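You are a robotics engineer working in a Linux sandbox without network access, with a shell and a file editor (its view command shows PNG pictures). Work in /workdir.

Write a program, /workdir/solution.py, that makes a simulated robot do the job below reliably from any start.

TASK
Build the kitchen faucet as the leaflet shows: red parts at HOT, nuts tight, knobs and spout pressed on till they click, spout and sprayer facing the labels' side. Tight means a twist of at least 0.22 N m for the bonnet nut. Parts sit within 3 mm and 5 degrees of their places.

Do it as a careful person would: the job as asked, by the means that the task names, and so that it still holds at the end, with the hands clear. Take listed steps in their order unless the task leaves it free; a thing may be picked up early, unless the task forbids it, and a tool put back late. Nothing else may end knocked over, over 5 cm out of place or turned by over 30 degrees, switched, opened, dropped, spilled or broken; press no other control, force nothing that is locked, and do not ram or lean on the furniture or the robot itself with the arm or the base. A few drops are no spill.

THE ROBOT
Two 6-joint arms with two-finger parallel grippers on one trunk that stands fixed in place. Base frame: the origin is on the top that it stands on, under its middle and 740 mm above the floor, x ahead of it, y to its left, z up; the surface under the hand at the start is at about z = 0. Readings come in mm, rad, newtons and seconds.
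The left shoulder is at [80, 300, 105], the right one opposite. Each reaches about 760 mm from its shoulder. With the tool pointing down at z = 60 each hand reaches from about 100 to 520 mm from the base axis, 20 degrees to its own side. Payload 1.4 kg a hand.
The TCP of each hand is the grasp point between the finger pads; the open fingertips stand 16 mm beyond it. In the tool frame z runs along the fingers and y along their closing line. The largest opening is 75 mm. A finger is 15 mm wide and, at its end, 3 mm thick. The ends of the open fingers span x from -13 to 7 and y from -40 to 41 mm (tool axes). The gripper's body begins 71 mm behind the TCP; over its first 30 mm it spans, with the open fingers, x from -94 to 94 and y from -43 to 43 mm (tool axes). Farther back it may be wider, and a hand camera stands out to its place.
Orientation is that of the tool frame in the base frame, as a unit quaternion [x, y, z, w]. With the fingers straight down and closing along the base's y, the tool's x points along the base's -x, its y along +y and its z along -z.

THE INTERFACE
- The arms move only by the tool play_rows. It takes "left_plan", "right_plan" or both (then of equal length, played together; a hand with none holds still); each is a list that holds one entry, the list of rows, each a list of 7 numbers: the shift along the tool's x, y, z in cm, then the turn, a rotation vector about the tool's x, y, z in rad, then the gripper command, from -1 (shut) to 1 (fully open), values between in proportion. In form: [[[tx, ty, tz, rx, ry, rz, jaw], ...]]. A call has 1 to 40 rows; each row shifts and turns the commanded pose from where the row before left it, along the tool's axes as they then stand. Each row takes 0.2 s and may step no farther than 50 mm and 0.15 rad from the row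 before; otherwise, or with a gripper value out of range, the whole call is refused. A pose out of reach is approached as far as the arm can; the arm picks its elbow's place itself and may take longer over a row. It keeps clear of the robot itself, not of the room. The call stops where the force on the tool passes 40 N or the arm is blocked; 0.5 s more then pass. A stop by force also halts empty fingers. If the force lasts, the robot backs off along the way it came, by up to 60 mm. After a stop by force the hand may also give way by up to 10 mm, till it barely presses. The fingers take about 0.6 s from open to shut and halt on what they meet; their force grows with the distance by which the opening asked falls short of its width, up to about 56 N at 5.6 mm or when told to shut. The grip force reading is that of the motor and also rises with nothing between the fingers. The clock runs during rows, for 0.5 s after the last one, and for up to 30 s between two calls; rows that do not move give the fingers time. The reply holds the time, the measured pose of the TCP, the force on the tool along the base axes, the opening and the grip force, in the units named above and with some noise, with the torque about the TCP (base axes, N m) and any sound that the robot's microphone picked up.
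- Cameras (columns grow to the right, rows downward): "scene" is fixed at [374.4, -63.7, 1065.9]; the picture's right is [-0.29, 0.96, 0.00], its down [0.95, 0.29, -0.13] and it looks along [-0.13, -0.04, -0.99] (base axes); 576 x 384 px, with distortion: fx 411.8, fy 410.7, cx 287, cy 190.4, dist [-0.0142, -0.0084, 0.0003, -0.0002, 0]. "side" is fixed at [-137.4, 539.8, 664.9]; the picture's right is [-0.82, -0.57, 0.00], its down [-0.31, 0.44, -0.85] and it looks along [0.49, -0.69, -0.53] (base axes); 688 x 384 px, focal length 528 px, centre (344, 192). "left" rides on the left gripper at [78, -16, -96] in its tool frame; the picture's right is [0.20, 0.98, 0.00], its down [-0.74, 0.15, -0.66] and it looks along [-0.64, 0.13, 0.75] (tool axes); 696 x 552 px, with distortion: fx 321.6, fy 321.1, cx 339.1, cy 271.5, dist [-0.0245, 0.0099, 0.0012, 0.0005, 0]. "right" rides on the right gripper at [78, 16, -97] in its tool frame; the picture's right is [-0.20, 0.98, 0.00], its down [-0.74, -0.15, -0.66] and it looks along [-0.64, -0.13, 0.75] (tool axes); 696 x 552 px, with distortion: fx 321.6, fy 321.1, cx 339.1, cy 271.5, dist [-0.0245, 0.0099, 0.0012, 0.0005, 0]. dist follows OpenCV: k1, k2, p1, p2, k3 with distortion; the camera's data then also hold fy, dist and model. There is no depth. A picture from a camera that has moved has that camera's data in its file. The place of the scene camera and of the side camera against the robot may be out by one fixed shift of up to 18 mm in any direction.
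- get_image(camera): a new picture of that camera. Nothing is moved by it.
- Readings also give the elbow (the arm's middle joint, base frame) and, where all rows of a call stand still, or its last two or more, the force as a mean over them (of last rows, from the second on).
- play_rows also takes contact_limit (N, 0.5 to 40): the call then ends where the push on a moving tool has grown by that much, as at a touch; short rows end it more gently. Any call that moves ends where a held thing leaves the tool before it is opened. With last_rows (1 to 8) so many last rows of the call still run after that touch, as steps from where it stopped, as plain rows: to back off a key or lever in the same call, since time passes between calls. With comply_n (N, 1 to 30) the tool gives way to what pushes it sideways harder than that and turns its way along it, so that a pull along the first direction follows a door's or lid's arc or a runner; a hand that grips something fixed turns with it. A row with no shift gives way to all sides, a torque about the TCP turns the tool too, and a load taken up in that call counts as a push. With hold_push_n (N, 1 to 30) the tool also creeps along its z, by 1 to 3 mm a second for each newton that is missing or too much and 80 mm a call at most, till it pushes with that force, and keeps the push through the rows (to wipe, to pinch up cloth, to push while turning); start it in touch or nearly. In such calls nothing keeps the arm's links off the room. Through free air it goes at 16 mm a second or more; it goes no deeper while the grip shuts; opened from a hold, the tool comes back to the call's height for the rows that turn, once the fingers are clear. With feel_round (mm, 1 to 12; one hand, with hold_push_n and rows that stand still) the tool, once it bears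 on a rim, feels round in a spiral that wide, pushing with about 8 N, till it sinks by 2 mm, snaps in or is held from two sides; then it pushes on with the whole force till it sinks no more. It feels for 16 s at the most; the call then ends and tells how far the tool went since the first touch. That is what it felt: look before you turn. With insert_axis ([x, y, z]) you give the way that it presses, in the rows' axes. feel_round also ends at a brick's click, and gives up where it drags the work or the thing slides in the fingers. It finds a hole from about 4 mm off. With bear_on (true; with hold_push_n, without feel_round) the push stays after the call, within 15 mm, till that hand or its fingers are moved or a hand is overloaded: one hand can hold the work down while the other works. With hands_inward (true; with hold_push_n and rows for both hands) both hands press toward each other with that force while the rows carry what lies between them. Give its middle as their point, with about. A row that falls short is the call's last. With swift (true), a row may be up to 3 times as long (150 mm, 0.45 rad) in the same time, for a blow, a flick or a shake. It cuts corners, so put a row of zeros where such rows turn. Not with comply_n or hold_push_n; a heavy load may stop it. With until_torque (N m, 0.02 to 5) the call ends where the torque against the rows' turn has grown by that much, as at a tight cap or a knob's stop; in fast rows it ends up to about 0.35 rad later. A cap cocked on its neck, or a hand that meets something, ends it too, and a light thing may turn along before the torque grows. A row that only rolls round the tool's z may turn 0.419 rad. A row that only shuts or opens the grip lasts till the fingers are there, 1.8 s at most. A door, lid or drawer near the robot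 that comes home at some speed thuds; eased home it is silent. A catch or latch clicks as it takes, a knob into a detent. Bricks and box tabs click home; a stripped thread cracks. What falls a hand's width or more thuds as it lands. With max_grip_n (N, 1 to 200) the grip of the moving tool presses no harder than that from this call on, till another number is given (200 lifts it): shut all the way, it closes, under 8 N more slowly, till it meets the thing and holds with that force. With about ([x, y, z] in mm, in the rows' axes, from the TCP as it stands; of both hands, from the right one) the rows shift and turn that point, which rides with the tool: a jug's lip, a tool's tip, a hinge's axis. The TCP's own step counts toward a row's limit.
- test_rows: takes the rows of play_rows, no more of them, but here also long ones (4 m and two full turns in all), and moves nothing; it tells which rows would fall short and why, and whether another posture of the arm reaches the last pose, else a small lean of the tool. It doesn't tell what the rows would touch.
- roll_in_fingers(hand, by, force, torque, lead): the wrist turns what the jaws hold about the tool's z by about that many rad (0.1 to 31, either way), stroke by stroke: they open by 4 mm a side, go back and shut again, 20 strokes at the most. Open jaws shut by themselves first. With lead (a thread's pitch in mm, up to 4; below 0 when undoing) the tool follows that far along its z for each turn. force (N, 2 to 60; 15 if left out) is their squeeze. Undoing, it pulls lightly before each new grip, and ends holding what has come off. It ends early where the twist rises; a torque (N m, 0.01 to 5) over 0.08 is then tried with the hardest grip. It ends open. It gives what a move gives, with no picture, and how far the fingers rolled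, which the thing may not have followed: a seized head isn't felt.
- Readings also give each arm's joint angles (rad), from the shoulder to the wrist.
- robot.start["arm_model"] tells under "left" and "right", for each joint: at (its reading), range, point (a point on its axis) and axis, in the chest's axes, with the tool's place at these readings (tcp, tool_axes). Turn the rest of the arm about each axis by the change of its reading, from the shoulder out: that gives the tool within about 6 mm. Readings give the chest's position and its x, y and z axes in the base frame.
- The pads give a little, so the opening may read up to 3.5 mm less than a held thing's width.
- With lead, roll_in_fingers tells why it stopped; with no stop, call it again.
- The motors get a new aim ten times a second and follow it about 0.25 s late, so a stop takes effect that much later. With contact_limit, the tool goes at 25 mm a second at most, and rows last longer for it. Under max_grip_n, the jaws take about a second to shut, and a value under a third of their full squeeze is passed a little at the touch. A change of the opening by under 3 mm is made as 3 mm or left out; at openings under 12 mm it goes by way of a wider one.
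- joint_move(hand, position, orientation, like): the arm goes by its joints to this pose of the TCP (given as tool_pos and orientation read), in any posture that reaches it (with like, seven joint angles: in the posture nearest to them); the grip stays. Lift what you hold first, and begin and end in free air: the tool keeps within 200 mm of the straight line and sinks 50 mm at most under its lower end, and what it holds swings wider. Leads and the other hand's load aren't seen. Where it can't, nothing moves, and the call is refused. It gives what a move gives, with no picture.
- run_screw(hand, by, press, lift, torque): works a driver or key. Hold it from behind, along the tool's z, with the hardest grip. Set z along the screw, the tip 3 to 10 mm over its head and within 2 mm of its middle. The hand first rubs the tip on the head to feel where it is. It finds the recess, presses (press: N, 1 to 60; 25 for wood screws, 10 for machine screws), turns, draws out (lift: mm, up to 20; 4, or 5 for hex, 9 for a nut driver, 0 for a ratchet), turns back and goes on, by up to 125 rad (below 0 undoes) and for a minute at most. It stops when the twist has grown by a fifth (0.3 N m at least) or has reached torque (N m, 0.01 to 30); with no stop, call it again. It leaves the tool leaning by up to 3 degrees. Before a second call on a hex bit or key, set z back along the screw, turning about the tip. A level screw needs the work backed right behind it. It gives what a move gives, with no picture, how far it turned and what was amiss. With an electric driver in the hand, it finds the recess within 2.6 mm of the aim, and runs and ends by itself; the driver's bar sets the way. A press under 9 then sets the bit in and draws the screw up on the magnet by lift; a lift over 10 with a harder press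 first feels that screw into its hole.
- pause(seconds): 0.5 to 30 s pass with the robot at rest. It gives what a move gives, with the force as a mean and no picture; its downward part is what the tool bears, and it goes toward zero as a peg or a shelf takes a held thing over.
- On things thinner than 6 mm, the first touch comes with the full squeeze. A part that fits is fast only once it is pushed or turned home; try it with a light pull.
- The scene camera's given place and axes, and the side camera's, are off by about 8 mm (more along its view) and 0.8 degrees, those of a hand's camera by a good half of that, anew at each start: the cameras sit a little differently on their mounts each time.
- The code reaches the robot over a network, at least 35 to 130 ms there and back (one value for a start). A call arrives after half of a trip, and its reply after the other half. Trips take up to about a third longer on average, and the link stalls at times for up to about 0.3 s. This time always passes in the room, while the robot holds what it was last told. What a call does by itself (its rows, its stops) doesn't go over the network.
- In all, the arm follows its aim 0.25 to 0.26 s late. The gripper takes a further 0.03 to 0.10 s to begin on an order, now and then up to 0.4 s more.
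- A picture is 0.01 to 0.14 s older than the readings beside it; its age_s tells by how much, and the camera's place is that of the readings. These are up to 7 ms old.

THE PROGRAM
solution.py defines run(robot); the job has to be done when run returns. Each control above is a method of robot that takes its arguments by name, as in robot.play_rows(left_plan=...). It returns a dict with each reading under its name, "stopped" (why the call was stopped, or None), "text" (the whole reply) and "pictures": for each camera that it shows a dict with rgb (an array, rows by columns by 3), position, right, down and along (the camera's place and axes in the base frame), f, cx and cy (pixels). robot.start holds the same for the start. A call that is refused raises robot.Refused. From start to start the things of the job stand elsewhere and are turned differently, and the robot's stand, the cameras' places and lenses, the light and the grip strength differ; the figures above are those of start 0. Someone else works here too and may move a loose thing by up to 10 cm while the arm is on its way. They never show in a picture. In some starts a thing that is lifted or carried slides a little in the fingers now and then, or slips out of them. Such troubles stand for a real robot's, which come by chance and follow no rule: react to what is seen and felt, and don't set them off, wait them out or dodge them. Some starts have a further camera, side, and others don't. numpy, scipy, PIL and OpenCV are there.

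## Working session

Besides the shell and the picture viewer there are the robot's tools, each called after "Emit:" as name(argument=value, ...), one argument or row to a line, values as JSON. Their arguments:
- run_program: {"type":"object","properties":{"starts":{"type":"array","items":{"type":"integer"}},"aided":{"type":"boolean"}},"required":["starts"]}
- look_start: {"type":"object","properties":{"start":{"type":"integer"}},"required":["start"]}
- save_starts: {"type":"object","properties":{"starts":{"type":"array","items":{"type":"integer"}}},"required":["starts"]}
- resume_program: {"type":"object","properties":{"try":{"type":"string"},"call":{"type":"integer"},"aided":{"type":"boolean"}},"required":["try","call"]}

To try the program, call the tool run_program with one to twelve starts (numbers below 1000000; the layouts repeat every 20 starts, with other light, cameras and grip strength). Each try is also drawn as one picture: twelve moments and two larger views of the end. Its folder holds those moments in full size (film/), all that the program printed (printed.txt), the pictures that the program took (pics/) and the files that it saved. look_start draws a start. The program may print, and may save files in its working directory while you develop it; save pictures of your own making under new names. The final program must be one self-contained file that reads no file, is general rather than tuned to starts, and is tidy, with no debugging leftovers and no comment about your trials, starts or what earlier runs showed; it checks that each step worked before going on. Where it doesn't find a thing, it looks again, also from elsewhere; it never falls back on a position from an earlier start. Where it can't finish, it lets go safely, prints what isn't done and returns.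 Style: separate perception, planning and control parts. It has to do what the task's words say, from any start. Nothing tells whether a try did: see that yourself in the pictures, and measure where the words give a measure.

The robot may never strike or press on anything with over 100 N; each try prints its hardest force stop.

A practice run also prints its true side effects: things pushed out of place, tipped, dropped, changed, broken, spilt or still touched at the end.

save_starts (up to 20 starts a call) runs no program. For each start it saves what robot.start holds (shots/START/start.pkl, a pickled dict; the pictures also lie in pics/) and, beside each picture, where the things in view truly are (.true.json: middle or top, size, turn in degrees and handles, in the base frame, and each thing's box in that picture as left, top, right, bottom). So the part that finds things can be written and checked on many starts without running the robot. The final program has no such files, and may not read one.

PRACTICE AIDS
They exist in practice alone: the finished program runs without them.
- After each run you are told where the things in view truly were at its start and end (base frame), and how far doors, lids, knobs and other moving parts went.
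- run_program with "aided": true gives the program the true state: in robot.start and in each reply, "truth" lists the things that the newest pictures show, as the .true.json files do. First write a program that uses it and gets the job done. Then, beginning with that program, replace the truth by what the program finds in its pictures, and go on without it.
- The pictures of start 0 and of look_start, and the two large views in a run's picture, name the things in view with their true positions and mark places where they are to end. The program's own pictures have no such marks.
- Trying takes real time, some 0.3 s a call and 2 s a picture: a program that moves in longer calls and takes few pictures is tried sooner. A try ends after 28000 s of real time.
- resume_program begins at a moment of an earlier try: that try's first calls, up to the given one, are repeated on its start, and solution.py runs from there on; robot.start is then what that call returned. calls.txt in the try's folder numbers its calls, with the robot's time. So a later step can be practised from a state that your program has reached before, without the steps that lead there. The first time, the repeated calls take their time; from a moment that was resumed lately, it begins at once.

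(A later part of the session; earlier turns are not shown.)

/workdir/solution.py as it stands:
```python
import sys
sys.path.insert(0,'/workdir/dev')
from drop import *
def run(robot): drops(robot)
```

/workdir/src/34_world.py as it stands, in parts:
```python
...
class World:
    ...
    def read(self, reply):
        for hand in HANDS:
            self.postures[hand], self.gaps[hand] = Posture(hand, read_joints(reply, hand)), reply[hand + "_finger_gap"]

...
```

```bash
cd /workdir && cat src/70_job.py
```

```text
# ======================================================================================
# Control: looking, taking and setting down
# ======================================================================================

class Placing:
    """A held part and the pose on a parent that it is to reach."""

    def __init__(self, world, part, parent, goal):
        self.world, self.part, self.parent, self.goal = world, part, parent, goal

    def offset(self, unknowns=None):
        """Where the part is, seen from its goal."""
        return (inverse(self.world.frame(self.parent, unknowns) @ self.goal) @ self.world.frame(self.part, unknowns))[:3, 3]

    def tool(self, height, aside=np.zeros(3), turned=np.eye(4)):
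        """The tool's pose that has the part so high over its goal."""
        return pose(aside + height * UP) @ self.world.frame(self.parent) @ self.goal @ turned @ inverse(self.world.seat(self.part))

    def search(self):
        """Places to try, beside the goal: a camera is least sure along its line of sight."""
        ahead = unit((self.world.frame(self.part) - self.world.camera(self.world.postures[self.part.parent]))[:3, 3] * [1, 1, 0])
        pattern = np.array([(0, 0), (0, 0), (1, 0), (-1, 0), (0, 1), (0, -1), (2, 0), (-2, 0)])
        return 1.8 * pattern @ [ahead, np.cross(UP, ahead)]

    def entered(self):
        """Whether the part, where it came to rest, is in its seat or on the rim; either says more about where it is."""
        height, entry = self.offset()[2], self.part.entry
        inside = height < max(entry - 6, entry / 2)
        if inside:
            self.world.belief.learn(lambda x: self.offset(x)[:2], np.zeros(2), 0.5)
        elif height < entry + 6:
            self.world.belief.learn(lambda x: self.offset(x)[2:], np.array([entry]), 0.5)
        return inside

    def rocking(self, size, rise=0.0):
        """Poses of the tool that rock the part about its axis and a little across it, rising by so much."""
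        angles, reach = np.linspace(0, 2 * np.pi, 10 + 8 * size), np.linalg.norm(self.part.points[:, :2], axis=1).max()
        turns = size * np.c_[0.01 * np.sin(2 * angles), 0.01 * np.sin(3 * angles), 1.5 / reach * np.sin(angles)]
        heights = self.offset()[2] + np.linspace(0, rise, len(turns))
        return [self.tool(height, turned=spin(*vector)) for height, vector in zip(heights, turns)]


class Handler:
    """Moves parts with whichever arm suits, one arm at a time."""
    HOLD_DOUBT = np.array([1.2, 0.5, 1.2, 1.2 * DEG, 2 * DEG, 1.5 * DEG])

    def __init__(self, robot, kit):
        self.world, self.kit = World(robot.start), kit
        self.arms = {hand: Arm(robot, self.world, hand) for hand in HANDS}
        self.finder, self.planner = Finder(self.world, kit), Planner(self.world)
        self.surveys, self.stale, self.seated = 0, True, set()

    def travel(self, arm, goal, opening=None):
        opening = arm.opening if opening is None else opening
        postures, rooms = zip(*Space(self.world, arm.hand).route(goal, max(arm.gap(), opening)))
        if min(rooms) < -6:
            raise Mishap("there is no free way")
        arm.opening = opening
        arm.follow(postures, [np.clip(15 + room, 15, 45) for room in rooms])

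    def park(self, hand):
        if np.abs(self.world.joints(hand) - parked(hand)).max() > 0.1:
            self.travel(self.arms[hand], parked(hand), None if self.world.held_by(hand) else FULL_GAP)

    def use(self, hand):
        self.park(OTHER[hand])
        return self.arms[hand]

    def survey(self):
        """Looks over the whole table with both hands' cameras."""
        views, first = [], self.surveys == 0
        for hand in sorted(HANDS, key=lambda hand: np.abs(self.world.joints(hand) - parked(hand)).max() < 0.1):
            arm, postures, pictures = self.arms[hand], survey_postures(hand, self.surveys), []
            if first:
                arm.follow(raised(hand, self.world.joints(hand), (80, 160, 230)))
            else:
                self.travel(arm, postures[0], FULL_GAP)
            for posture in postures:
                arm.follow([posture])
                pictures.append(arm.picture())
            if first:
                self.world.measure_mount(hand, pictures)
            views += [self.world.view(hand, picture) for picture in pictures]
        self.finder.take_stock(views)
        self.surveys, self.stale = self.surveys + 1, False

    def watch(self, arm, focus=None):
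        """Takes a picture and measures what is held, what is near the hand, and the thing of interest."""
        world, view, held = self.world, arm.look(), self.world.held_by(arm.hand)
        if held:
            self.check_hold(arm, view, held)
        for thing in sorted(world.things, key=lambda thing: (thing is not self.kit.body, thing.parent is None)):
            near = thing.shape.distance(carry(inverse(world.frame(thing)), arm.pose()[None, :3, 3]), 200)[0] < 170
            if near and thing not in (held, focus) and world.sight(view, thing) > 0.2:
                loose = thing.parent is None and thing is not self.kit.body
                if loose:
                    world.belief.loosen(thing, doubt(1, 0, 0, 1))
                fit = world.measure(view, thing)
                self.stale |= loose and fit.share > 0.6 and fit.support < 0.35
        if focus:
            spreads = (doubt(0.3, 0.5, 0.3, 2), doubt(2, 4, 2, 10)) if focus.parent else (doubt(2, 0, 0, 2), doubt(12, 0.5, 0.5, 15))
            if not self.refit(view, focus, spreads) and focus not in self.seated and world.sight(view, focus) > 0.15:
                self.stale = True
                raise Mishap(f"the {focus.name} is not where it was")
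        return view

    def refit(self, view, thing, spreads):
        """Measures a thing that may have moved; tells whether it was found."""
        found = self.world.follow(view, thing, spreads)
        if found and thing in self.kit.keyed and thing.parent is not self.kit.body and self.world.better_yaw(view, thing):
            self.world.follow(view, thing, [spreads[0] + doubt(0, 0, 0, 3)])
        return found

    def check_hold(self, arm, view, part):
        """Measures how a part sits in the fingers: it may have slid, or swung about their closing line."""
        if abs(arm.gap() - part.width) > 6:
            raise Mishap(f"the {part.name} has left the fingers")
        wide = self.HOLD_DOUBT * [4, 1, 4, 1, 3, 2]
        if not self.refit(view, part, (self.HOLD_DOUBT / 2, wide, wide * [2, 1, 2, 2, 1.5, 1.5])):
            hold = self.world.seat(part)
            frames = [spin(y=angle) @ hold for angle in np.arange(-48, 49, 12) * DEG]
            if not locate(self.world, part, frames, wide, [view], Finder.LEAST, arm.hand):
                self.world.put(part, hold, self.HOLD_DOUBT, arm.hand)

    def over(self, arm, part, tool):
        """Postures that lead straight up from a pose of the tool until the fingers are clear of a part."""
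        top = carry(self.world.frame(part), part.points)[:, 2].max()
        height = max(top + 18 - carry(tool, FINGER_TIP)[2], 30)
        return raised(arm.hand, arm.readings_for(tool), np.linspace(0, height, int(height / 30) + 2)[1:])

    def reach(self, part, plan, place=None):
        """Brings the open jaws round a part as a plan chooses; the plan is made anew after each look from above."""
        def target():
            return (place() if place else self.world.frame(part)) @ part.approaches[choice.grip]

        def turn_from(tool):
            return np.linalg.norm(difference(target(), tool)[3:])

        choice = plan()
        for number in range(4):
            if not np.isfinite(choice.cost):
                break
            arm = self.use(choice.hand)
            self.travel(arm, self.over(arm, part, target())[-1], part.opening)
            self.watch(arm, part)
            before, choice = target(), plan()
            if not np.isfinite(choice.cost) or choice.hand != arm.hand or (number < 2 and turn_from(before) > 35 * DEG):
                continue
            way = self.over(arm, part, target())
            self.travel(arm, way[-1])
            for joints in way[-2::-1]:
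                arm.line(self.world.tool(Posture(arm.hand, joints)))
            hover, before = self.world.tool(Posture(arm.hand, way[0])) @ inverse(target()), target()
            arm.settle(hover @ target(), 1.5)
            self.watch(arm, part)
            if turn_from(before) > 15 * DEG:
                choice = plan()
                continue
            arm.settle(hover @ target(), 1.2)
            self.planner.shunned.append((arm.hand, part, target()))
            if arm.feel_to(target()) > 5:
                raise Mishap(f"the fingers met something at the {part.name}")
            return arm, choice
        raise Mishap(f"no hand gets at the {part.name}")

    def close_on(self, arm, part, force=200.0):
        arm.set_opening(0, force)
        if abs(arm.gap() - part.width) > 4:
            raise Mishap(f"the jaws missed the {part.name}")

    def take(self, part, plan):
        """Grips a part; from then on it rides with the hand."""
        arm, choice = self.reach(part, plan)
        self.close_on(arm, part)
        hold = inverse(arm.pose()) @ self.world.frame(part)
        self.world.put(part, shift(y=-(hold @ part.grips[choice.grip])[1, 3]) @ hold, self.HOLD_DOUBT, arm.hand)
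        return arm, choice

    def lift(self, arm, part, parent):
        """Lifts a part that stood on a parent; from under an edge it is first drawn out. Tells whether it came."""
        way, hold = np.zeros(3) if parent else Space(self.world, arm.hand).way_out(part), self.world.seat(part)
        stood = pose(way) @ self.world.frame(part)
        if way.any() and not arm.drag(way):
            return False
        arm.borne = part.weight
        arm.line(shift(z=part.clear if parent else part.rise) @ stood @ inverse(hold), 6.0)
        self.watch(arm)
        slid = np.linalg.norm(carry(self.world.seat(part) @ inverse(hold), FINGER_TIP) - FINGER_TIP) > 6
        if slid:
            arm.feel_to(stood @ inverse(self.world.seat(part)))
        return not slid

    def draw_out(self, arm, part):
        """Rocks a part up out of its hole; the light holder comes along while it cants. Tells whether it came alone."""
        world, holder = self.world, self.kit.holder
        placing = Placing(world, part, None, pose(world.frame(part)[:3, 3]) @ spin(z=heading(world.frame(part))))
        stood, arm.borne = holder in world.things and world.frame(holder), part.weight
        for size in (2, 3, 4):
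            for rise in (8, 14):
                arm.trace(placing.rocking(size, rise))
            arm.line(placing.tool(part.clear + 4), 6.0)
            view = self.watch(arm)
            if stood is False or not self.refit(view, holder, (doubt(3, 0.3, 0.3, 3), doubt(6, 18, 3, 6))):
                return True
            risen = carry(world.frame(holder), holder.points)[:, 2].min() > 6 or tilt(world.frame(holder)) > 6 * DEG
            if not risen:
                return True
            arm.feel_to(placing.tool(0))
            world.put(holder, stood, doubt(4, 0.1, 0.1, 4))
        return False

    def pick_up(self, part, plan):
        """Takes a part and lifts it clear of where it stood."""
        parent = part.parent
        arm, _ = self.take(part, plan)
        if not (self.lift(arm, part, parent) if part.stands else self.draw_out(arm, part)):
            self.let_go(arm, part, self.world.frame(part))
            raise Mishap(f"the {part.name} is stuck, or slid in the fingers")
        return arm

    def set_down(self, arm, part, parent, goals, extra=0.0):
        """Lowers the held part into the handiest of some poses on a parent; gives that pose."""
        holds = inverse(self.world.seat(part))[None]
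        costs = self.planner.placing_costs(arm.hand, part, holds, self.world.frame(parent) @ goals)[0] + extra
        if not np.isfinite(costs.min()):
            raise Mishap(f"the {part.name} can't be set down as it is held")
        placing = Placing(self.world, part, parent, goals[costs.argmin()])
        self.travel(arm, raised(arm.hand, arm.readings_for(placing.tool(part.clear)), (0, 16))[-1])
        self.watch(arm)
        arm.line(placing.tool(part.clear if parent else 8))
        if not (self.insert(arm, placing) if parent else arm.feel_to(placing.tool(-2), 3.5) < 7):
            arm.line(placing.tool(part.clear))
            raise Mishap(f"the {part.name} does not go into its place")
        return placing.goal

    def insert(self, arm, placing):
        """Lines a part up by sight and lowers it; where it lands on the rim it is lifted and tried again nearby."""
        hover = placing.part.entry + 6
        for number, aside in enumerate(placing.search()):
            arm.line(placing.tool(hover, aside))
            for tolerance in (0.7,) if number else (1.5, 0.7):
                arm.settle(placing.tool(hover, aside), tolerance)
                self.watch(arm)
            arm.settle(placing.tool(hover, aside), 0.7)
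            if np.linalg.norm(difference(arm.pose(), placing.tool(hover, aside)) * [1, 1, 0.3, 100, 100, 100]) > 8:
                break
            for size in range(4):
                if size:
                    arm.trace(placing.rocking(size), -5 * UP, until_torque=0.25)
                arm.feel_to(placing.tool(-2, aside * (size == 0)), 3.5)
                self.watch(arm)
                if not placing.entered():
                    break
                if placing.offset()[2] < 2.4:
                    return True
        return False

    def let_go(self, arm, part, frame, parent=None):
        """Leaves the held part where it should now be on a parent, and looks at it as the fingers draw clear."""
        arm.borne = 0.0
        arm.bear_down(0.0)
        self.world.put(part, frame, doubt(1, 1.5, 1, 3) if parent else doubt(2, 0.3, 0.3, 3), parent)
        arm.set_opening(part.parting)
        way = self.over(arm, part, arm.pose())
        for number, joints in enumerate(way):
            arm.line(self.world.tool(Posture(arm.hand, joints)), 10.0)
            if number == 0:
                self.watch(arm, part)

    def put_away(self, arm, part, in_holder):
        """Gives the held part a safe place: a free hole of the holder, or a free spot of the table."""
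        world, holder = self.world, self.kit.holder
        if in_holder and (holes := self.finder.holes()):
            goals = np.array([inverse(world.frame(holder)) @ hole @ spin(z=yaw) for hole in holes for yaw in YAWS])
            goal = world.frame(holder) @ self.set_down(arm, part, holder, goals)
        else:
            goals = (self.planner.table_spots(part, 12, world.frame(part)[:2, 3])[:, None] @ part.turns).reshape(-1, 4, 4)
            goal = self.set_down(arm, part, None, goals, np.linalg.norm((goals - world.frame(part))[:, :3], axis=(1, 2)) / 200)
        self.let_go(arm, part, goal)

    def back_off(self, arm):
        """After a mishap: opens an empty hand a little, and lifts it straight out of wherever it is."""
        arm.borne = 0.0
        arm.bear_down(0.0)
        if arm.opening == 0:
            arm.set_opening(min(arm.gap() + 12, FULL_GAP))
        for joints in raised(arm.hand, self.world.joints(arm.hand), (20, 45)) if arm.pose()[2, 3] < 280 else ():
            arm.line(self.world.tool(Posture(arm.hand, joints)), 10.0)


def swung(axis, tool, angle, pace):
    """Poses that turn a tool about the z of a frame, by at most pace rad each."""
    angles = np.linspace(0, angle, int(np.ceil(abs(angle) / pace)) + 1)[1:]
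    return [axis @ spin(z=yaw) @ inverse(axis) @ tool for yaw in angles]


# ======================================================================================
# The job
# ======================================================================================

class Builder(Handler):
    """Goes through the leaflet's steps, checking each, and trying it again where it failed."""
    SNUG, TIGHT, TRIES = 0.15, 0.35, 6

    def __init__(self, robot):
        super().__init__(robot, Kit())
        self.depths = {}

    def offset(self, part):
        """How far a part is off its seat: across and up in mm, leaning and turned in rad."""
        error = inverse(self.world.frame(self.kit.body) @ part.seat) @ self.world.frame(part)
        yaw = wrap(heading(error), part.symmetry) if part.symmetry else 0.0
        return np.linalg.norm(error[:2, 3]), error[2, 3] + self.depths.get(part, 0.0), tilt(error), yaw

    def home(self, part):
        """The pose on the body that a part has if it sits right, turned as it is now."""
        yaw = heading(inverse(self.world.frame(self.kit.body)) @ self.world.frame(part))
        return part.seat @ shift(z=-self.depths.get(part, 0.0)) @ spin(z=yaw)

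    def leave(self, arm, part):
        """Lets go of a part on its seat and checks that it sits right; from then on it serves as a landmark."""
        self.let_go(arm, part, self.home(part), self.kit.body)
        across, up, lean, _ = self.offset(part)
        if across > 3 or abs(up) > 3.5 or lean > 5 * DEG:
            raise Mishap(f"the {part.name} does not sit right")
        self.world.put(part, self.home(part), doubt(0.4, 1, 0.5, 1.5), self.kit.body)
        self.seated.add(part)

    def seat(self, part):
        """Brings a part onto its seat; by way of the table if no hand can do that at once."""
        world, planner, body = self.world, self.planner, self.kit.body
        if part in self.depths:
            return
        goals, extra = part.seat @ part.turns, 0.0
        if not part.stands:
            goals, extra = part.seat @ np.array([spin(z=yaw) for yaw in YAWS]), (YAWS > 0) + 0.3 * np.abs(wrap(YAWS))

        def direct():
            return planner.carrying(part, world.frame(part), world.frame(body) @ goals, extra)

        if part.stands and direct().cost > 5:
            spots = planner.table_spots(part, 8, (240, 0))
            onward = np.repeat([planner.carrying(part, spot, world.frame(body) @ goals).cost for spot in spots], len(part.turns))
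            spots = (spots[:, None] @ part.turns).reshape(-1, 4, 4)

            def relay():
                return planner.carrying(part, world.frame(part), spots, onward)

            if len(spots) and relay().cost + 1 < direct().cost:
                arm = self.pick_up(part, relay)
                self.let_go(arm, part, self.set_down(arm, part, None, spots, onward))
        arm = self.pick_up(part, direct)
        arm.snapped = False
        self.set_down(arm, part, body, goals, extra)
        if arm.snapped:
            self.depths[part] = self.kit.SNAP_TRAVEL
        self.leave(arm, part)

    def face(self, part):
        """Swivels a seated part until it faces the labels' side."""
        for _ in range(6):
            if abs(self.offset(part)[3]) < 2.5 * DEG:
                return
            arm, choice = self.take(part, lambda: self.planner.turning(part, self.world.frame(part), -self.offset(part)[3]))
            arm.trace(swung(self.world.frame(part), arm.pose(), choice.goal, 0.08))
            self.leave(arm, part)
        raise Mishap(f"the {part.name} does not face the labels' side")

    def tighten(self, nut):
        """Screws a nut down, stroke by stroke: quickly in a light grip until it is snug, then slowly in a hard one."""
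        def axis():
            return self.world.frame(self.kit.body) @ nut.seat @ shift(z=1.5 - self.kit.NUT_TRAVEL)

        def go_back():
            arm.bear_down(0.0)
            arm.set_opening(nut.opening)
            turned = wrap(heading(inverse(axis()) @ arm.pose() @ inverse(start) @ axis()) - choice.goal / 2) + choice.goal / 2
            arm.trace(swung(axis(), start, turned, 0.13)[-2::-1] + [start])
            return abs(turned)

        self.world.belief.loosen(nut, doubt(0, 2, 0, 0))
        arm, choice = self.reach(nut, lambda: self.planner.turning(nut, axis(), -210 * DEG), axis)
        start, total, tight = axis() @ nut.grips[choice.grip], 0.0, False
        while total < 12 * np.pi and not tight:
            self.close_on(arm, nut, 25.0)
            snug = not arm.trace(swung(axis(), start, choice.goal, 0.11), -1.5 * UP, until_torque=self.SNUG)
            total += max(go_back(), 0.5)
            if snug:
                self.close_on(arm, nut)
                tight = not arm.trace(swung(axis(), start, max(choice.goal, -0.9), 0.025), -1.5 * UP, until_torque=self.TIGHT)
                total += go_back()
        self.depths[nut] = self.kit.NUT_TRAVEL
        self.leave(arm, nut)
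        if not tight:
            raise Mishap("a bonnet nut does not get tight")

    def press(self, part):
        """Presses a seated part down, harder and harder, until it clicks."""
        if part in self.depths:
            return
        arm, _ = self.take(part, lambda: self.planner.pressing(part))
        arm.snapped, start = False, arm.pose()
        for lift in (0, 6):
            if lift and not arm.snapped:
                arm.line(shift(z=lift) @ start, 3.0, 8 * UP)
                arm.line(start, 3.0)
            for push in np.linspace(0, PRESS, 6)[1:]:
                if not arm.snapped:
                    arm.bear_down(push)
            arm.bear_down(0.0)
        if arm.snapped:
            self.depths[part] = self.kit.SNAP_TRAVEL
        self.leave(arm, part)
        if part not in self.depths:
            raise Mishap(f"the {part.name} does not click")

    def steps(self):
        kit = self.kit
        return ([(self.seat, part) for part in (kit.plate, *kit.cartridges)]
                + [(step, nut) for nut in kit.nuts for step in (self.seat, self.tighten)]
                + [(step, part) for part in kit.knobs for step in (self.seat, self.press)]
                + [(self.seat, kit.ring), (self.seat, kit.spout), (self.face, kit.spout), (self.press, kit.spout),
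                   (self.face, kit.spout), (self.seat, kit.sprayer), (self.face, kit.sprayer)])

    def recover(self, last_resort=False):
        """Frees the hands after a mishap, without dropping what they hold."""
        for arm in self.arms.values():
            part = self.world.held_by(arm.hand)
            if part and part in self.seated:
                self.let_go(arm, part, self.home(part), self.kit.body)
            elif part and abs(arm.gap() - part.width) < 6:
                self.put_away(arm, part, not part.stands and not last_resort)
            else:
                if part:
                    self.world.forget(part)
                self.stale |= arm.pose()[2, 3] < 280
                self.back_off(arm)

    def attempt(self, step, part):
        """Does one step; after a mishap it frees the hands, looks round anew if need be, and tries again."""
        for number in range(self.TRIES):
            try:
                if number:
                    self.recover()
                if self.stale or part not in self.world.things:
                    self.survey()
                for thing in (self.kit.body, part):
                    if thing not in self.world.things:
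                        self.stale = True
                        raise Mishap(f"the {thing.name} is not to be seen")
                step(part)
                self.planner.shunned.clear()
                return True
            except Mishap as mishap:
                print(f"{step.__name__} {part.name}: {mishap}")
        return False

    def clear_away(self):
        """Frees the hands and parks them."""
        for number in range(self.TRIES):
            try:
                if any(self.world.held_by(hand) for hand in HANDS):
                    self.recover(number > 1)
                for hand in HANDS:
                    self.park(hand)
                return
            except Mishap as mishap:
                print(f"parking: {mishap}")

    def build(self):
        steps = self.steps()
        while steps and self.attempt(*steps[0]):
            steps.pop(0)
        self.clear_away()
        print("Not done: " + ", ".join(f"{step.__name__} {part.name}" for step, part in steps) if steps else "The faucet is built.")


def run(robot):
    Builder(robot).build()
```

```bash
cd /workdir && cat dev/dbg.py dev/fallen.py; cat tmp/g1.py; cat lg; cat crop
```

```text
"""dev instrumentation of lib"""
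from hx import *
import traceback
LOG=open('log.txt','w');CUR={}
def log(*a): print(f"[{CUR['R'].n} {CUR['R'].last['clock']:.0f}s]",*a,file=LOG,flush=True)
def f1(v): return '['+' '.join('%.1f'%x for x in v)+']'
def pitch_of(T): return round(np.arccos(-T[2,2])/DEG)
class Rec2(Rec):
    def __getattr__(s,name):
        if name.startswith('__') or name=='r': raise AttributeError(name)
        def f(**k):
            r=getattr(s.r,name)(**k);s.n+=1
            if r.get('truth'): s.truth=r['truth']
            if name!='get_image':
                s.last=r;e=extra(r)
                if e: log('  >>',' | '.join(e)[:260])
            return r
        return f
def wrap_(cls,name,after=None,before=None):
    o=getattr(cls,name)
    def f(s,*a,**k):
        b=before(s,*a,**k) if before else None
        r=o(s,*a,**k)
        if after: after(s,r,b,*a,**k)
        return r
    setattr(cls,name,f)
FITS=[]
def m_before(W,v,t,*a,**k): return inverse(W.frame(v.posture.hand))@W.frame(t)
def m_after(W,r,b,v,t,*a,**k):
    F=inverse(W.frame(v.posture.hand))@W.frame(t);d=difference(F,b);FITS.append((t,f'{t.name} {r.support:.2f}/{r.share:.1f} {np.linalg.norm(d[:3]):.1f}mm {np.linalg.norm(d[3:])/DEG:.1f}d'))
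wrap_(World,'measure',m_after,m_before)
_watch=Handler.watch
def watch(s,arm,focus=None):
    FITS.clear();look=arm.look;got=[]
    arm.look=lambda:(got.append(look()),got[0])[1]
    try: return _watch(s,arm,focus)
    finally:
        del arm.look
        log('   see',arm.hand[0],'; '.join(x for _,x in FITS))
        if got: overlay(s.world,got[0],[t for t in dict.fromkeys(t for t,_ in FITS) if t in s.world.things],'o%04d.jpg'%CUR['R'].n)
Handler.watch=watch
def stock(s,r,b,views):
    log('stock',' | '.join(f'{t.name} {f1(s.world.frame(t)[:2,3])} {heading(s.world.frame(t))/DEG:.0f}' for t in s.world.things if t.parent is None))
    miss=[t.name for t in [s.kit.body,s.kit.holder]+s.kit.parts if t not in s.world.things]
    if miss: log('MISSING',miss)
wrap_(Finder,'take_stock',stock)
MER=[]
wrap_(Finder,'find',lambda s,r,b,t,*a:log('  find',t.name,round(r,2)) if r<.5 else None)
def reached(s,r,b,part,plan,place=None):
    arm,c=r;T=(place() if place else s.world.frame(part))@part.approaches[c.grip];log(' reached',part.name,arm.hand,'cost %.1f'%c.cost,'pitch',pitch_of(T),'head %.0f'%(wrap(heading(T)+np.pi)/DEG),'goal',c.goal,'miss',f1(difference(arm.pose(),T)[:3]))
wrap_(Handler,'reach',reached)
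wrap_(Handler,'close_on',lambda s,r,b,arm,part,*a:log('  gap',arm.gap(),arm.reply[arm.hand+'_finger_force']))
def felt(a,r,b,T,*x,**k):
    d=difference(a.pose(),T);log('  felt',f1(d[:3]),f1(d[3:]/DEG),'F',a.reply[a.hand+'_force'])
wrap_(Arm,'feel_to',felt)
def settled(a,r,b,T,*x):
    if CUR['R'].n>b: d=difference(a.pose(),T);log('  settled x%d'%(CUR['R'].n-b),f1(d[:3]),f1(d[3:]/DEG))
wrap_(Arm,'settle',settled,lambda *a:CUR['R'].n)
wrap_(Arm,'bear_down',lambda a,r,b,p:log('  bear %.0f'%p,'moved',f1(difference(a.pose(),b)[:3]),f1(difference(a.pose(),b)[3:]/DEG),'F',a.reply[a.hand+'_force'],'T',a.reply[a.hand+'_wrist_torque']),lambda a,p:a.pose())
_lg=Handler.let_go
def let_go(s,arm,part,*a):
    _lg(s,arm,part,*a)
    if part.parent: log(' left',part.name,f1(np.array(s.offset(part))/[1,1,DEG,DEG]))
Handler.let_go=let_go
def _print(*a): log('!!',*a);SAID.append(' '.join(map(str,a))[:110])
SAID=[];wrap_(Handler,'draw_out',lambda s,r,b,arm,part:log('  drawn',r,'holder',f1(difference(s.world.frame(s.kit.holder),b)/[1,1,1,DEG,DEG,DEG]),arm.reply[arm.hand+'_force']),lambda s,*a:s.world.frame(s.kit.holder))
lib.print=_print
def routed(s,r,b,goal,gap):
    who=[];q=s.world.joints(s.hand);names=['stand']+[t.name for t in s.world.things if t.parent not in HANDS]+['table','other arm','own arm','maybe','clutter']
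    for node,room in r:
        if room<5:
            k,p,l=s.rooms(np.linspace(q,node,14),gap,s.world.held_by(s.hand));m=np.vstack([k,p*0+40,l+15])[:,1:-1];i=np.unravel_index(m.argmin(),m.shape);who.append('%s@%d'%(names[i[0]],i[1]))
        q=node
    log('  route' if not who else '  tight',s.hand[0],[round(float(x[1])) for x in r],*who)
wrap_(Space,'route',routed)
wrap_(Space,'way_out',lambda s,r,b,*a:log('  way_out',f1(r)) if r.any() else None)
wrap_(Placing,'entered',lambda s,r,b:log('  entered' if r else '  RIM',s.part.name,f1(b),'->',f1(s.offset())),lambda s:s.offset())
def truth_of(name):
    return [t for t in (CUR['R'].truth or []) if t['name']==name]
def yawed(W,r,b,v,t):
    m=np.array(W.last_merits);tr=truth_of(t.name)
    log('   yaw',t.name,'was %.0f now %.0f'%(b/DEG,heading(W.frame(t))/DEG),'true',[round(x['yaw']+90) for x in tr],' '.join('%.0f'%x for x in (m-np.median(m))[::1 if len(m)<40 else 2]))
wrap_(World,'better_yaw',yawed,lambda W,v,t:heading(W.frame(t)))
def traced(a,r,b,T,push=0,**k):
    if 'until_torque' in k: log('  stroke',len(T),'rows ->',r,'turned %.1f'%(difference(a.pose(),b)[5]/DEG),'F',a.reply[a.hand+'_force'],'T',a.reply[a.hand+'_wrist_torque'],'gap',a.gap())
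wrap_(Arm,'trace',traced,lambda a,*x,**k:a.pose())
LAG=open('lag.pkl','wb')
def played(a,r,b,poses,**k):
    h=a.hand;pickle.dump(dict(n=CUR['R'].n,hand=h,q0=b[0],c0=b[1],q=a.world.joints(h).copy(),c=joints_for(h,a.command),way=joints_for(h,np.array(poses)),trim=a.trim.copy(),borne=a.borne,k=k,ok=r,F=a.reply[h+'_force'],T=a.reply[h+'_wrist_torque'],by=sys._getframe(2).f_code.co_name,held=getattr(a.world.held_by(h),'name',None)),LAG);LAG.flush()
import sys
wrap_(Arm,'play',played,lambda a,*x,**k:(a.world.joints(a.hand).copy(),joints_for(a.hand,a.command)))
def checkpoint(B,i):
    R=CUR['R']
    for a in B.arms.values(): a.robot=None
    pickle.dump((R.n,i,B),open(f'ck{i:02d}.pkl','wb'))
    for a in B.arms.values(): a.robot=R
def drive(robot,ck=None,stop=99):
    i0=0
    if ck:
        n,i0,B=pickle.load(open(ck,'rb'));R=CUR['R']=Rec2(robot,n)
        for a in B.arms.values(): a.robot=R
    else: R=CUR['R']=Rec2(robot);B=Builder(R)
    try:
        ok=True
        for i,(step,part) in list(enumerate(B.steps()))[i0:stop]:
            checkpoint(B,i);log('STEP',i,step.__name__,part.name);ok=B.attempt(step,part)
            if not ok: break
        B.clear_away();print('DONE' if ok else f'FAILED at {i}','surveys',B.surveys,'|',' | '.join(SAID)[:700])
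    except Exception as e:
        log(traceback.format_exc()[-1500:]);print('CRASH',repr(e),' | '.join(SAID)[:500])
    return B
"""offline bench on the dropped-part states"""
import sys,os
sys.path.insert(0,'/workdir/dev')
from hx import *
TRUTH={
215:"deck plate [455, -106, 31] tilt 153 | red cartridge [180, -183, 10] tilt 90 | blue cartridge [180, -142, 10] tilt 90 | spout ring [256, -286, 8] tilt 0 | side sprayer [362, -320, 16] tilt 91 | bonnet nut [236, -120, 6] tilt 180 | red knob [417, 127, 23] tilt 90 | bonnet nut [228, 80, 6] tilt 0 | blue knob [88, 17, 23] tilt 90 | spout [410, -255, 38] tilt 99",
216:"red cartridge [455, 105, 10] tilt 90 | blue cartridge [464, -85, 10] tilt 90 | red knob [293, 227, 19] tilt 0 | blue knob [353, 137, 19] tilt 180 | spout [528, 57, 79] tilt 145",
217:"deck plate [241, -58, 13] tilt 0 | red cartridge [436, -156, 27] tilt 0 | blue cartridge [370, 111, 10] tilt 90 | spout ring [107, -65, 8] tilt 0 | side sprayer [243, -305, 16] tilt 91 | bonnet nut [141, 70, 6] tilt 0 | red knob [364, 167, 19] tilt 180 | bonnet nut [272, 138, 6] tilt 180 | blue knob [372, 218, 19] tilt 180 | spout [310, -159, 56] tilt 104",
218:"red cartridge [190, 45, 10] tilt 90 | blue cartridge [477, 206, 10] tilt 90 | side sprayer [424, -296, 16] tilt 91 | red knob [337, 207, 19] tilt 180 | blue knob [463, 141, 19] tilt 180 | spout [482, -133, 24] tilt 70",
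202:"deck plate [206, -88, 13] tilt 0 | red cartridge [263, -181, 10] tilt 90 | blue cartridge [267, 63, 10] tilt 90 | spout ring [351, -323, 46] tilt 155 | side sprayer [305, -286, 38] tilt 105 | bonnet nut [88, 4, 6] tilt 0 | red knob [312, 151, 23] tilt 90 | bonnet nut [302, 58, 6] tilt 0 | blue knob [562, 154, 23] tilt 90 | spout [428, -238, 89] tilt 29"}
import re
def truth(s): return [(m[1].strip(),np.array(eval(m[2]),float),int(m[3])) for m in re.finditer(r'([a-z ]+) (\[.*?\]) tilt (\d+)',TRUTH[s])]
def rebuild(B):
    """a Builder of the current code with the old one's knowledge"""
    kit=Kit();W=B.world;old=[B.kit.body,B.kit.holder]+B.kit.parts;new=[kit.body,kit.holder]+kit.parts;m=dict(zip(old,new))
    for o,n in m.items():
        n.anchor=o.anchor;n.parent=m.get(o.parent,o.parent)
        if hasattr(o,'seat'): n.seat=o.seat
    W.things=[m[t] for t in W.things]
    W.belief.slots={(m[k] if k in m else (m[k[0]],k[1]) if k[0] in m else k):v for k,v in W.belief.slots.items()}
    N=Builder.__new__(Builder);N.__dict__=dict(B.__dict__);N.kit=kit;N.finder=Finder(W,kit);N.planner=Planner(W)
    N.seated={m[t] for t in B.seated};N.depths={m[t]:d for t,d in B.depths.items()}
    return N
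def case(s,k=0):
    d=glob.glob(f'/workdir/runs/0*_start{s}/views.pkl')[-1][:-9]
    n,_,B=pickle.load(open(d+'ck00.pkl','rb'));V=pickle.load(open(d+'views.pkl','rb'))[0][k]
    for v in V: v.rgb=v.rgb.astype(np.float32)
    return rebuild(B),V
def report(B,s):
    W=B.world;out=[]
    for t in B.kit.parts:
        tr=[x for x in truth(s) if x[0]==t.name]
        if t not in W.things: out.append(f'{t.name}: MISSING'+('' if tr else '?'));continue
        F=W.frame(t);c=carry(F,t.shape.middle)
        if tr:
            _,p,a=min(tr,key=lambda x:np.linalg.norm(x[1]-c));out.append(f'{t.name}: {np.linalg.norm(p-c):.0f}mm tilt {tilt(F)/DEG:.0f}/{a}')
        else: out.append(f'{t.name}: {np.round(c)} tilt {tilt(F)/DEG:.0f}')
    return ' | '.join(out)
import sys
sys.path.insert(0,'/workdir/dev')
from fallen import *
RESTS={'deck':[UPRIGHT,UPSIDE_DOWN,ON_SIDE],'cart':[UPRIGHT,ON_SIDE],'knob':[UPRIGHT,ON_SIDE,UPSIDE_DOWN],'nut':[UPRIGHT,ON_SIDE,UPSIDE_DOWN],'ring':[UPRIGHT,ON_SIDE,UPSIDE_DOWN],'side':[UPRIGHT,*FLAT],'spout':FLAT}
for s in map(int,sys.argv[1:]):
  for k in (0,1):
    B,V=case(s,k);W=B.world;F=B.finder;kit=B.kit
    for t in [kit.holder]+kit.parts: W.forget(t)
    for h in HANDS: F.calibrate([v for v in V if v.posture.hand==h])
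    F.find(kit.holder,V);print('==',s,k)
    for t in [*kit.cartridges,*kit.knobs,*kit.nuts,kit.plate,kit.sprayer,kit.ring,kit.spout]:
        top=TopMap(W,V);res=[];before=W.state();t0=time.time()
        for r in next(v for n,v in RESTS.items() if n in t.name):
            fr=top.candidates(t,r,F.allowed,5)
            m=locate(W,t,fr,doubt(6,.05,.05,12),V,0.01)
            if m: res.append((m,r,W.frame(t),W.state(),t.anchor))
            W.restore(before);W.forget(t)
        tr=[x for x in truth(s) if x[0]==t.name]
        print(t.name,[a for _,_,a in tr],' '.join('%s %.2f d%.0f'%(r,m,min([np.linalg.norm(p-carry(f,t.shape.middle)) for _,p,_ in tr],default=-1)) for m,r,f,*_ in res),'%.0fs'%(time.time()-t0))
        if res:
            m,r,f,st,a=max(res,key=lambda x:x[0])
            if m>.33: W.put(t,a,doubt(1,1,1,1));W.restore(st)
#!/usr/bin/env python3
import sys,re,glob
d=glob.glob('/workdir/runs/'+sys.argv[1])[0];a,b=int(sys.argv[2]),int(sys.argv[3]);fl=' '.join(sys.argv[4:])
for l in open(d+'/log.txt'):
    m=re.match(r'\[(\d+) (\d+)s\]\s*(.*)',l)
    if not m or not a<=int(m[1])<=b: continue
    t=m[3]
    if 'e' in fl and not re.match(r'!!|STEP|MISS|find|RIM|tight|way_out|>>.*(limit|left the|heard|short|block)',t): continue
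    if re.match('route|settled|bear 0|yaw|stock',t) and not any(k in fl and t.startswith(w) for k,w in dict(r='route',t='settled',b='bear',y='yaw',k='stock').items()): continue
    if t.startswith('see'):
        if 's' not in fl: continue
        t=re.sub(r'(\w+ )?(\w{3})\w* ([\d.]+)/[\d.]+ ([\d.]+)mm ([\d.]+)d',lambda m:f'{m[2]} {m[3][1:]} {m[4]}/{m[5]}',t)
    t=t.replace('the force on the tool changed by as much as was asked; the commanded pose now lies on the row\'s line, as far along as the tool got','touch').replace('; the commanded pose is now the measured one','').replace('stopped in ','').replace(' hand)',')')
    print(m[1],t[:(400 if 'w' in fl else 170)])
#!/usr/bin/env python3
# crop cols scale x0 y0 x1 y1 RUN n n n  -> tmp/a.png from overlay jpgs
import sys,cv2,numpy as np,glob
cols,sc=int(sys.argv[1]),float(sys.argv[2]);b=[int(a) for a in sys.argv[3:7]];ims=[];run=None
import os
if os.path.exists('/workdir/tmp/a.png'): os.remove('/workdir/tmp/a.png')
for a in sys.argv[7:]:
    if '_' in a: run=a;continue
    f=min(glob.glob(f'/workdir/runs/{run}/o*.jpg'),key=lambda f:abs(int(f[-8:-4])-int(a)-.1));a=f[-8:-4]
    i=cv2.imread(f)[b[1]:b[3],b[0]:b[2]]
    i=cv2.resize(i,None,fx=sc,fy=sc,interpolation=cv2.INTER_AREA if sc<1 else cv2.INTER_CUBIC);cv2.putText(i,run[:3]+run[9:]+':'+a,(4,14),0,0.5,(0,255,255),1);ims.append(i)
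while len(ims)%cols: ims.append(np.zeros_like(ims[0]))
cv2.imwrite('/workdir/tmp/a.png',np.vstack([np.hstack(ims[k:k+cols]) for k in range(0,len(ims),cols)]))
```

```bash
cd /workdir && cat tmp/src_ctx8a/*.py > solution.py && python3 -c "import ast;ast.parse(open('solution.py').read())" && wc -l solution.py && cat dev/hx.py && cat dev/drop.py && cat dev/ed.py
```

```text
2290 solution.py
"""dev harness: call counter, checkpoints, overlays"""
import pickle,os,time,glob
from lib import *
import lib
np.set_printoptions(precision=2,suppress=True,linewidth=200)
def P(p,yaw=0,pitch=0): return pose(p,aim(yaw*DEG,pitch*DEG))
def Z(x,y,yaw,z=0): return pose((x,y,z),turn((0,0,yaw*DEG)))
def extra(r): return [l for l in r['text'].split('\n') if l.strip() and not l.startswith(('clock','left_','right_','chest','stops so far')) and 'joints allow' not in l]
class Rec:
    def __init__(s,robot,n=0): s.r=robot;s.start=robot.start;s.n=n;s.Refused=robot.Refused;s.last=robot.start;s.truth=robot.start.get('truth');s.log=[]
    def __getattr__(s,name):
        if name.startswith('__') or name=='r': raise AttributeError(name)
        def f(**k):
            r=getattr(s.r,name)(**k);s.n+=1
            if r.get('truth'): s.truth=r['truth']
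            if name!='get_image':
                s.last=r;e=extra(r)
                if e: print(f'  [{s.n}] >>',' | '.join(e)[:420])
            s.log.append((s.n,name,k,r));return r
        return f
def overlay(W,v,things,path,zoom=None):
    im=cv2.convertScaleAbs(v.rgb[...,::-1],alpha=1.3);s=2;im=cv2.resize(im,None,fx=s,fy=s,interpolation=cv2.INTER_CUBIC)
    for t in things:
        o=W.outline(v,t,W.belief.mean)
        if o:
            for u in o.place(W.belief.mean)[0]: cv2.circle(im,tuple(np.round((u+.5)*s-.5).astype(int)),1,(0,255,0),-1)
    cv2.imwrite(path,im[::-1,::-1],[cv2.IMWRITE_JPEG_QUALITY,88])
def save(name,R,*objs):
    arms=[a for o in objs if isinstance(o,dict) for a in o.values() if isinstance(a,Arm)]
    for a in arms: a.robot=None
    pickle.dump((R.n,os.getcwd(),objs),open(f'/workdir/tmp/ck_{name}.pkl','wb'));print('checkpoint',name,'call',R.n,os.getcwd())
    for a in arms: a.robot=R
def load(name,robot):
    n,_,objs=pickle.load(open(f'/workdir/tmp/ck_{name}.pkl','rb'));R=Rec(robot,n)
    for o in objs:
        if isinstance(o,dict):
            for a in o.values():
                if isinstance(a,Arm): a.robot=R
    return (R,*objs)
"""practice: drop every loose part somewhere on its way, then survey; saves the state"""
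from dbg import *
def drops(robot,names=None):
    R=CUR['R']=Rec2(robot);B=Builder(R);rng=np.random.default_rng(int(os.getcwd().split('start')[-1])+7);k=B.kit;W=B.world
    B.survey()
    parts=[k.sprayer,k.spout,*k.knobs,*k.cartridges,*k.nuts,k.ring,k.plate]
    for part in parts:
        if names and not any(n in part.name for n in names): continue
        goals=part.seat@(part.turns if part.stands else np.array([spin(z=y) for y in YAWS]))
        try:
            arm=B.pick_up(part,lambda:B.planner.carrying(part,W.frame(part),W.frame(k.body)@goals))
        except Mishap as m:
            log('!!',part.name,m)
            for a in B.arms.values():
                if W.held_by(a.hand): W.forget(W.held_by(a.hand))
                B.back_off(a)
            continue
        class Leak:
            Refused=R.Refused
            def joint_move(s,**a): return R.joint_move(**a)
            def play_rows(s,**a):
                rows=a[arm.hand+'_plan'][0];n=int(rng.integers(1,max(2,min(15,len(rows)-3))))
                if arm.opening==0:
                    arm.opening=min(part.width+5,75);log('DROP',part.name,'row',n,'of',len(rows))
                else: n=0
                for r in rows[n:]: r[6]=2*arm.opening/75-1
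                return R.play_rows(**a)
        arm.robot=Leak()
        try: B.set_down.__func__;costs=B.planner.placing_costs(arm.hand,part,inverse(W.seat(part))[None],W.frame(k.body)@goals)[0];P_=Placing(W,part,k.body,goals[costs.argmin()]);B.travel(arm,raised(arm.hand,arm.readings_for(P_.tool(part.clear)),(0,16))[-1])
        except Mishap as m: log('!!',m)
        arm.robot=R;W.forget(part);arm.borne=0;arm.set_opening(75);B.back_off(arm)
    got=[];B.finder.take_stock=lambda views:got.append(views)
    for n in range(2):
        B.survey()
    del B.finder.take_stock
    R.get_image(camera='scene');B.stale=True
    for vs in got:
        for v in vs: v.blurred={};v.rgb=v.rgb.astype(np.float16)
    checkpoint(B,0);pickle.dump((got,R.truth),open('views.pkl','wb'))
    print('call',R.n,'|',' | '.join(f"{t['name']} {[round(x) for x in t['centre']]} tilt {t.get('tilt')}" for t in R.truth if any(w in t['name'] for w in ('knob','cart','nut','spout','spray','plate','holder'))))
def sub(f,a,b,n=1):
    f='/workdir/src/'+f if not f.startswith(('/','dev','src','tmp')) else f
    s=open(f).read();assert s.count(a)>=1,(f,a);assert n==0 or s.count(a)==1,('many',f,a);open(f,'w').write(s.replace(a,b))
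```

Emit:
run_program(
  starts=[113,315],
)

```text
start 113: the program ran to its end; ended at 1315 s after 693 calls; force stops 0; side effects: none; picture: runs/036_start113/film.png
truly, at the start (base frame, mm): deck plate middle [162.0, -111.0, 13.0], turned 75.0 degrees; red cartridge middle [420.0, -16.0, 27.0], turned 169.0 degrees; blue cartridge middle [78.0, 52.0, 27.0], turned 8.0 degrees; spout ring middle [175.0, -294.0, 8.0], turned 78.0 degrees; side sprayer middle [338.0, -497.0, 60.0], turned 112.0 degrees; bonnet nut middle [197.0, 79.0, 6.0], turned -71.0 degrees; red knob middle [397.0, 55.0, 19.0], turned 148.0 degrees; bonnet nut middle [133.0, 152.0, 6.0], turned -9.0 degrees; blue knob middle [283.0, 151.0, 19.0], turned -145.0 degrees; spout middle [363.0, -332.0, 101.0], turned -160.0 degrees; panel cover middle [295.0, 295.0, 30.0], turned -180.0 degrees; cover rest middle [295.0, 295.0, 9.0], turned -90.0 degrees; parts holder middle [332.0, -408.0, 15.0], turned -70.0 degrees; faucet leaflet middle [568.0, -135.0, 133.0], turned -90.0 degrees; panel leaflet middle [564.0, 570.0, 133.0], turned -90.0 degrees
truly, at the end (base frame, mm): deck plate middle [325.0, -146.0, 58.0], turned 91.0 degrees; red cartridge middle [325.0, -43.0, 80.0], turned 87.0 degrees; blue cartridge middle [325.0, -246.0, 80.0], turned 87.0 degrees; spout ring middle [325.0, -144.0, 78.0], turned 104.0 degrees; side sprayer middle [320.0, -317.0, 89.0], turned -90.0 degrees; bonnet nut middle [325.0, -247.0, 77.0], turned -44.0 degrees; red knob middle [325.0, -43.0, 107.0], turned 134.0 degrees; bonnet nut middle [325.0, -43.0, 77.0], turned 16.0 degrees; blue knob middle [325.0, -246.0, 107.0], turned 96.0 degrees; spout middle [266.0, -145.0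, 149.0], turned -90.0 degrees; parts holder middle [332.0, -408.0, 15.0], turned -70.0 degrees; panel cover middle [295.0, 295.0, 30.0], turned -180.0 degrees
seat deck plate: stopped in row 5 (right hand): the held thing left the tool; the commanded pose is now the measured one
seat spout ring: stopped in row 9 (right hand): the held thing left the tool; the commanded pose is now the measured one
seat spout ring: the fingers met something at the spout ring
The faucet is built.

start 315: the program ran to its end; ended at 965 s after 525 calls; force stops 0; side effects: none; picture: runs/036_start315/film.png
truly, at the start (base frame, mm): deck plate middle [428.0, -89.0, 13.0], turned -90.0 degrees; red cartridge middle [170.0, -229.0, 27.0], turned -54.0 degrees; blue cartridge middle [139.0, -62.0, 27.0], turned -158.0 degrees; spout ring middle [207.0, -331.0, 8.0], turned -70.0 degrees; side sprayer middle [344.0, -447.0, 60.0], turned 136.0 degrees; bonnet nut middle [214.0, -45.0, 6.0], turned -2.0 degrees; red knob middle [394.0, 107.0, 19.0], turned 172.0 degrees; bonnet nut middle [119.0, 109.0, 6.0], turned -130.0 degrees; blue knob middle [502.0, 206.0, 19.0], turned -161.0 degrees; spout middle [390.0, -329.0, 101.0], turned -180.0 degrees; panel cover middle [295.0, 345.0, 30.0], turned -180.0 degrees; cover rest middle [295.0, 345.0, 9.0], turned -90.0 degrees; parts holder middle [335.0, -390.0, 15.0], turned -90.0 degrees; panel leaflet middle [564.0, 620.0, 133.0], turned -90.0 degrees; faucet leaflet middle [564.0, -125.0, 133.0], turned -90.0 degrees
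truly, at the end (base frame, mm): deck plate middle [326.0, -96.0, 58.0], turned -90.0 degrees; red cartridge middle [325.0, 7.0, 80.0], turned 87.0 degrees; blue cartridge middle [325.0, -197.0, 80.0], turned 89.0 degrees; spout ring middle [325.0, -95.0, 78.0], turned 65.0 degrees; side sprayer middle [320.0, -267.0, 89.0], turned -90.0 degrees; bonnet nut middle [325.0, -197.0, 77.0], turned 57.0 degrees; red knob middle [325.0, 7.0, 107.0], turned 52.0 degrees; bonnet nut middle [325.0, 7.0, 77.0], turned 152.0 degrees; blue knob middle [325.0, -197.0, 107.0], turned 154.0 degrees; spout middle [266.0, -96.0, 149.0], turned -89.0 degrees; panel cover middle [295.0, 345.0, 30.0], turned -180.0 degrees; cover rest middle [295.0, 345.0, 9.0], turned -90.0 degrees; parts holder middle [334.0, -390.0, 15.0], turned -90.0 degrees
The faucet is built.
```

```bash
cd /workdir
grep -h -A1 "reached side" runs/03[0-3]*/log.txt | grep -E "gap" | awk '{print $4}' | sort -n | uniq -c | tr '\n' ';'; echo; grep -h -A1 "reached spout [lr]" runs/03[0-3]*/log.txt | grep -E "gap" | awk '{print $4}' | sort -n | uniq -c | tr '\n' ';'; echo; grep -h -A1 "reached .* cartridge" runs/03[0-3]*/log.txt | grep -E "gap" | awk '{print $4}' | sort -n | uniq -c | tr '\n' ';'; cat tmp/f4.py | head -50
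```

```text
      1 28.6;      2 28.9;      1 29.0;      1 29.1;      3 29.2;      2 29.4;      1 30.3;      1 30.9;      1 31.3;      1 31.4;
      7 18.1;     19 18.2;     16 18.3;      9 18.4;      1 18.5;      6 18.7;      3 18.8;      9 18.9;      1 19.0;      2 41.6;      2 41.9;      2 42.2;      1 42.5;      2 42.6;      4 42.7;
      1 10.4;     10 10.5;      4 10.6;      3 10.7;      7 10.8;      1 11.0;      4 11.1;import sys;sys.path.insert(0,'/workdir/dev')
from bench import *
CASES=list(range(10))+list(range(30,40))+sorted(os.path.basename(d) for d in glob.glob('/workdir/runs/028_start*'))
if len(sys.argv)>2: CASES=[int(a) if a.isdigit() else a for a in sys.argv[2:]]
part=int(sys.argv[1]);out=[];_loc=lib.locate;REC={}
def loc(world,thing,frames,spread,views,least,parent=None):
    T=[];o=lib.Trial.__init__
    def init(s,*a): o(s,*a);T.append(s)
    lib.Trial.__init__=init;t0=time.time()
    r=_loc(world,thing,frames,spread,views,least,parent);lib.Trial.__init__=o
    G=[G[:2,3] for n,_,G in TT if n=={'holder':'parts holder'}.get(thing.name,thing.name)]
    false=[t.merit() for t in T if G and min(np.linalg.norm(t.frame[:2,3]-g) for g in G)>45]
    REC[thing]=(r,max(false,default=0),time.time()-t0);return r
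lib.locate=loc
for c in CASES[part::2]:
    W,V,TT=setup(c);kit=Kit();Finder(W,kit).take_stock(V)
    for t,(n,e,y) in zip([kit.body,kit.holder]+kit.parts,errors(W,kit,TT)): out.append((c,n,REC[t][0],e,y,*REC[t][1:]))
pickle.dump(out,open(f'tmp/res{part}.pkl','wb'))
```

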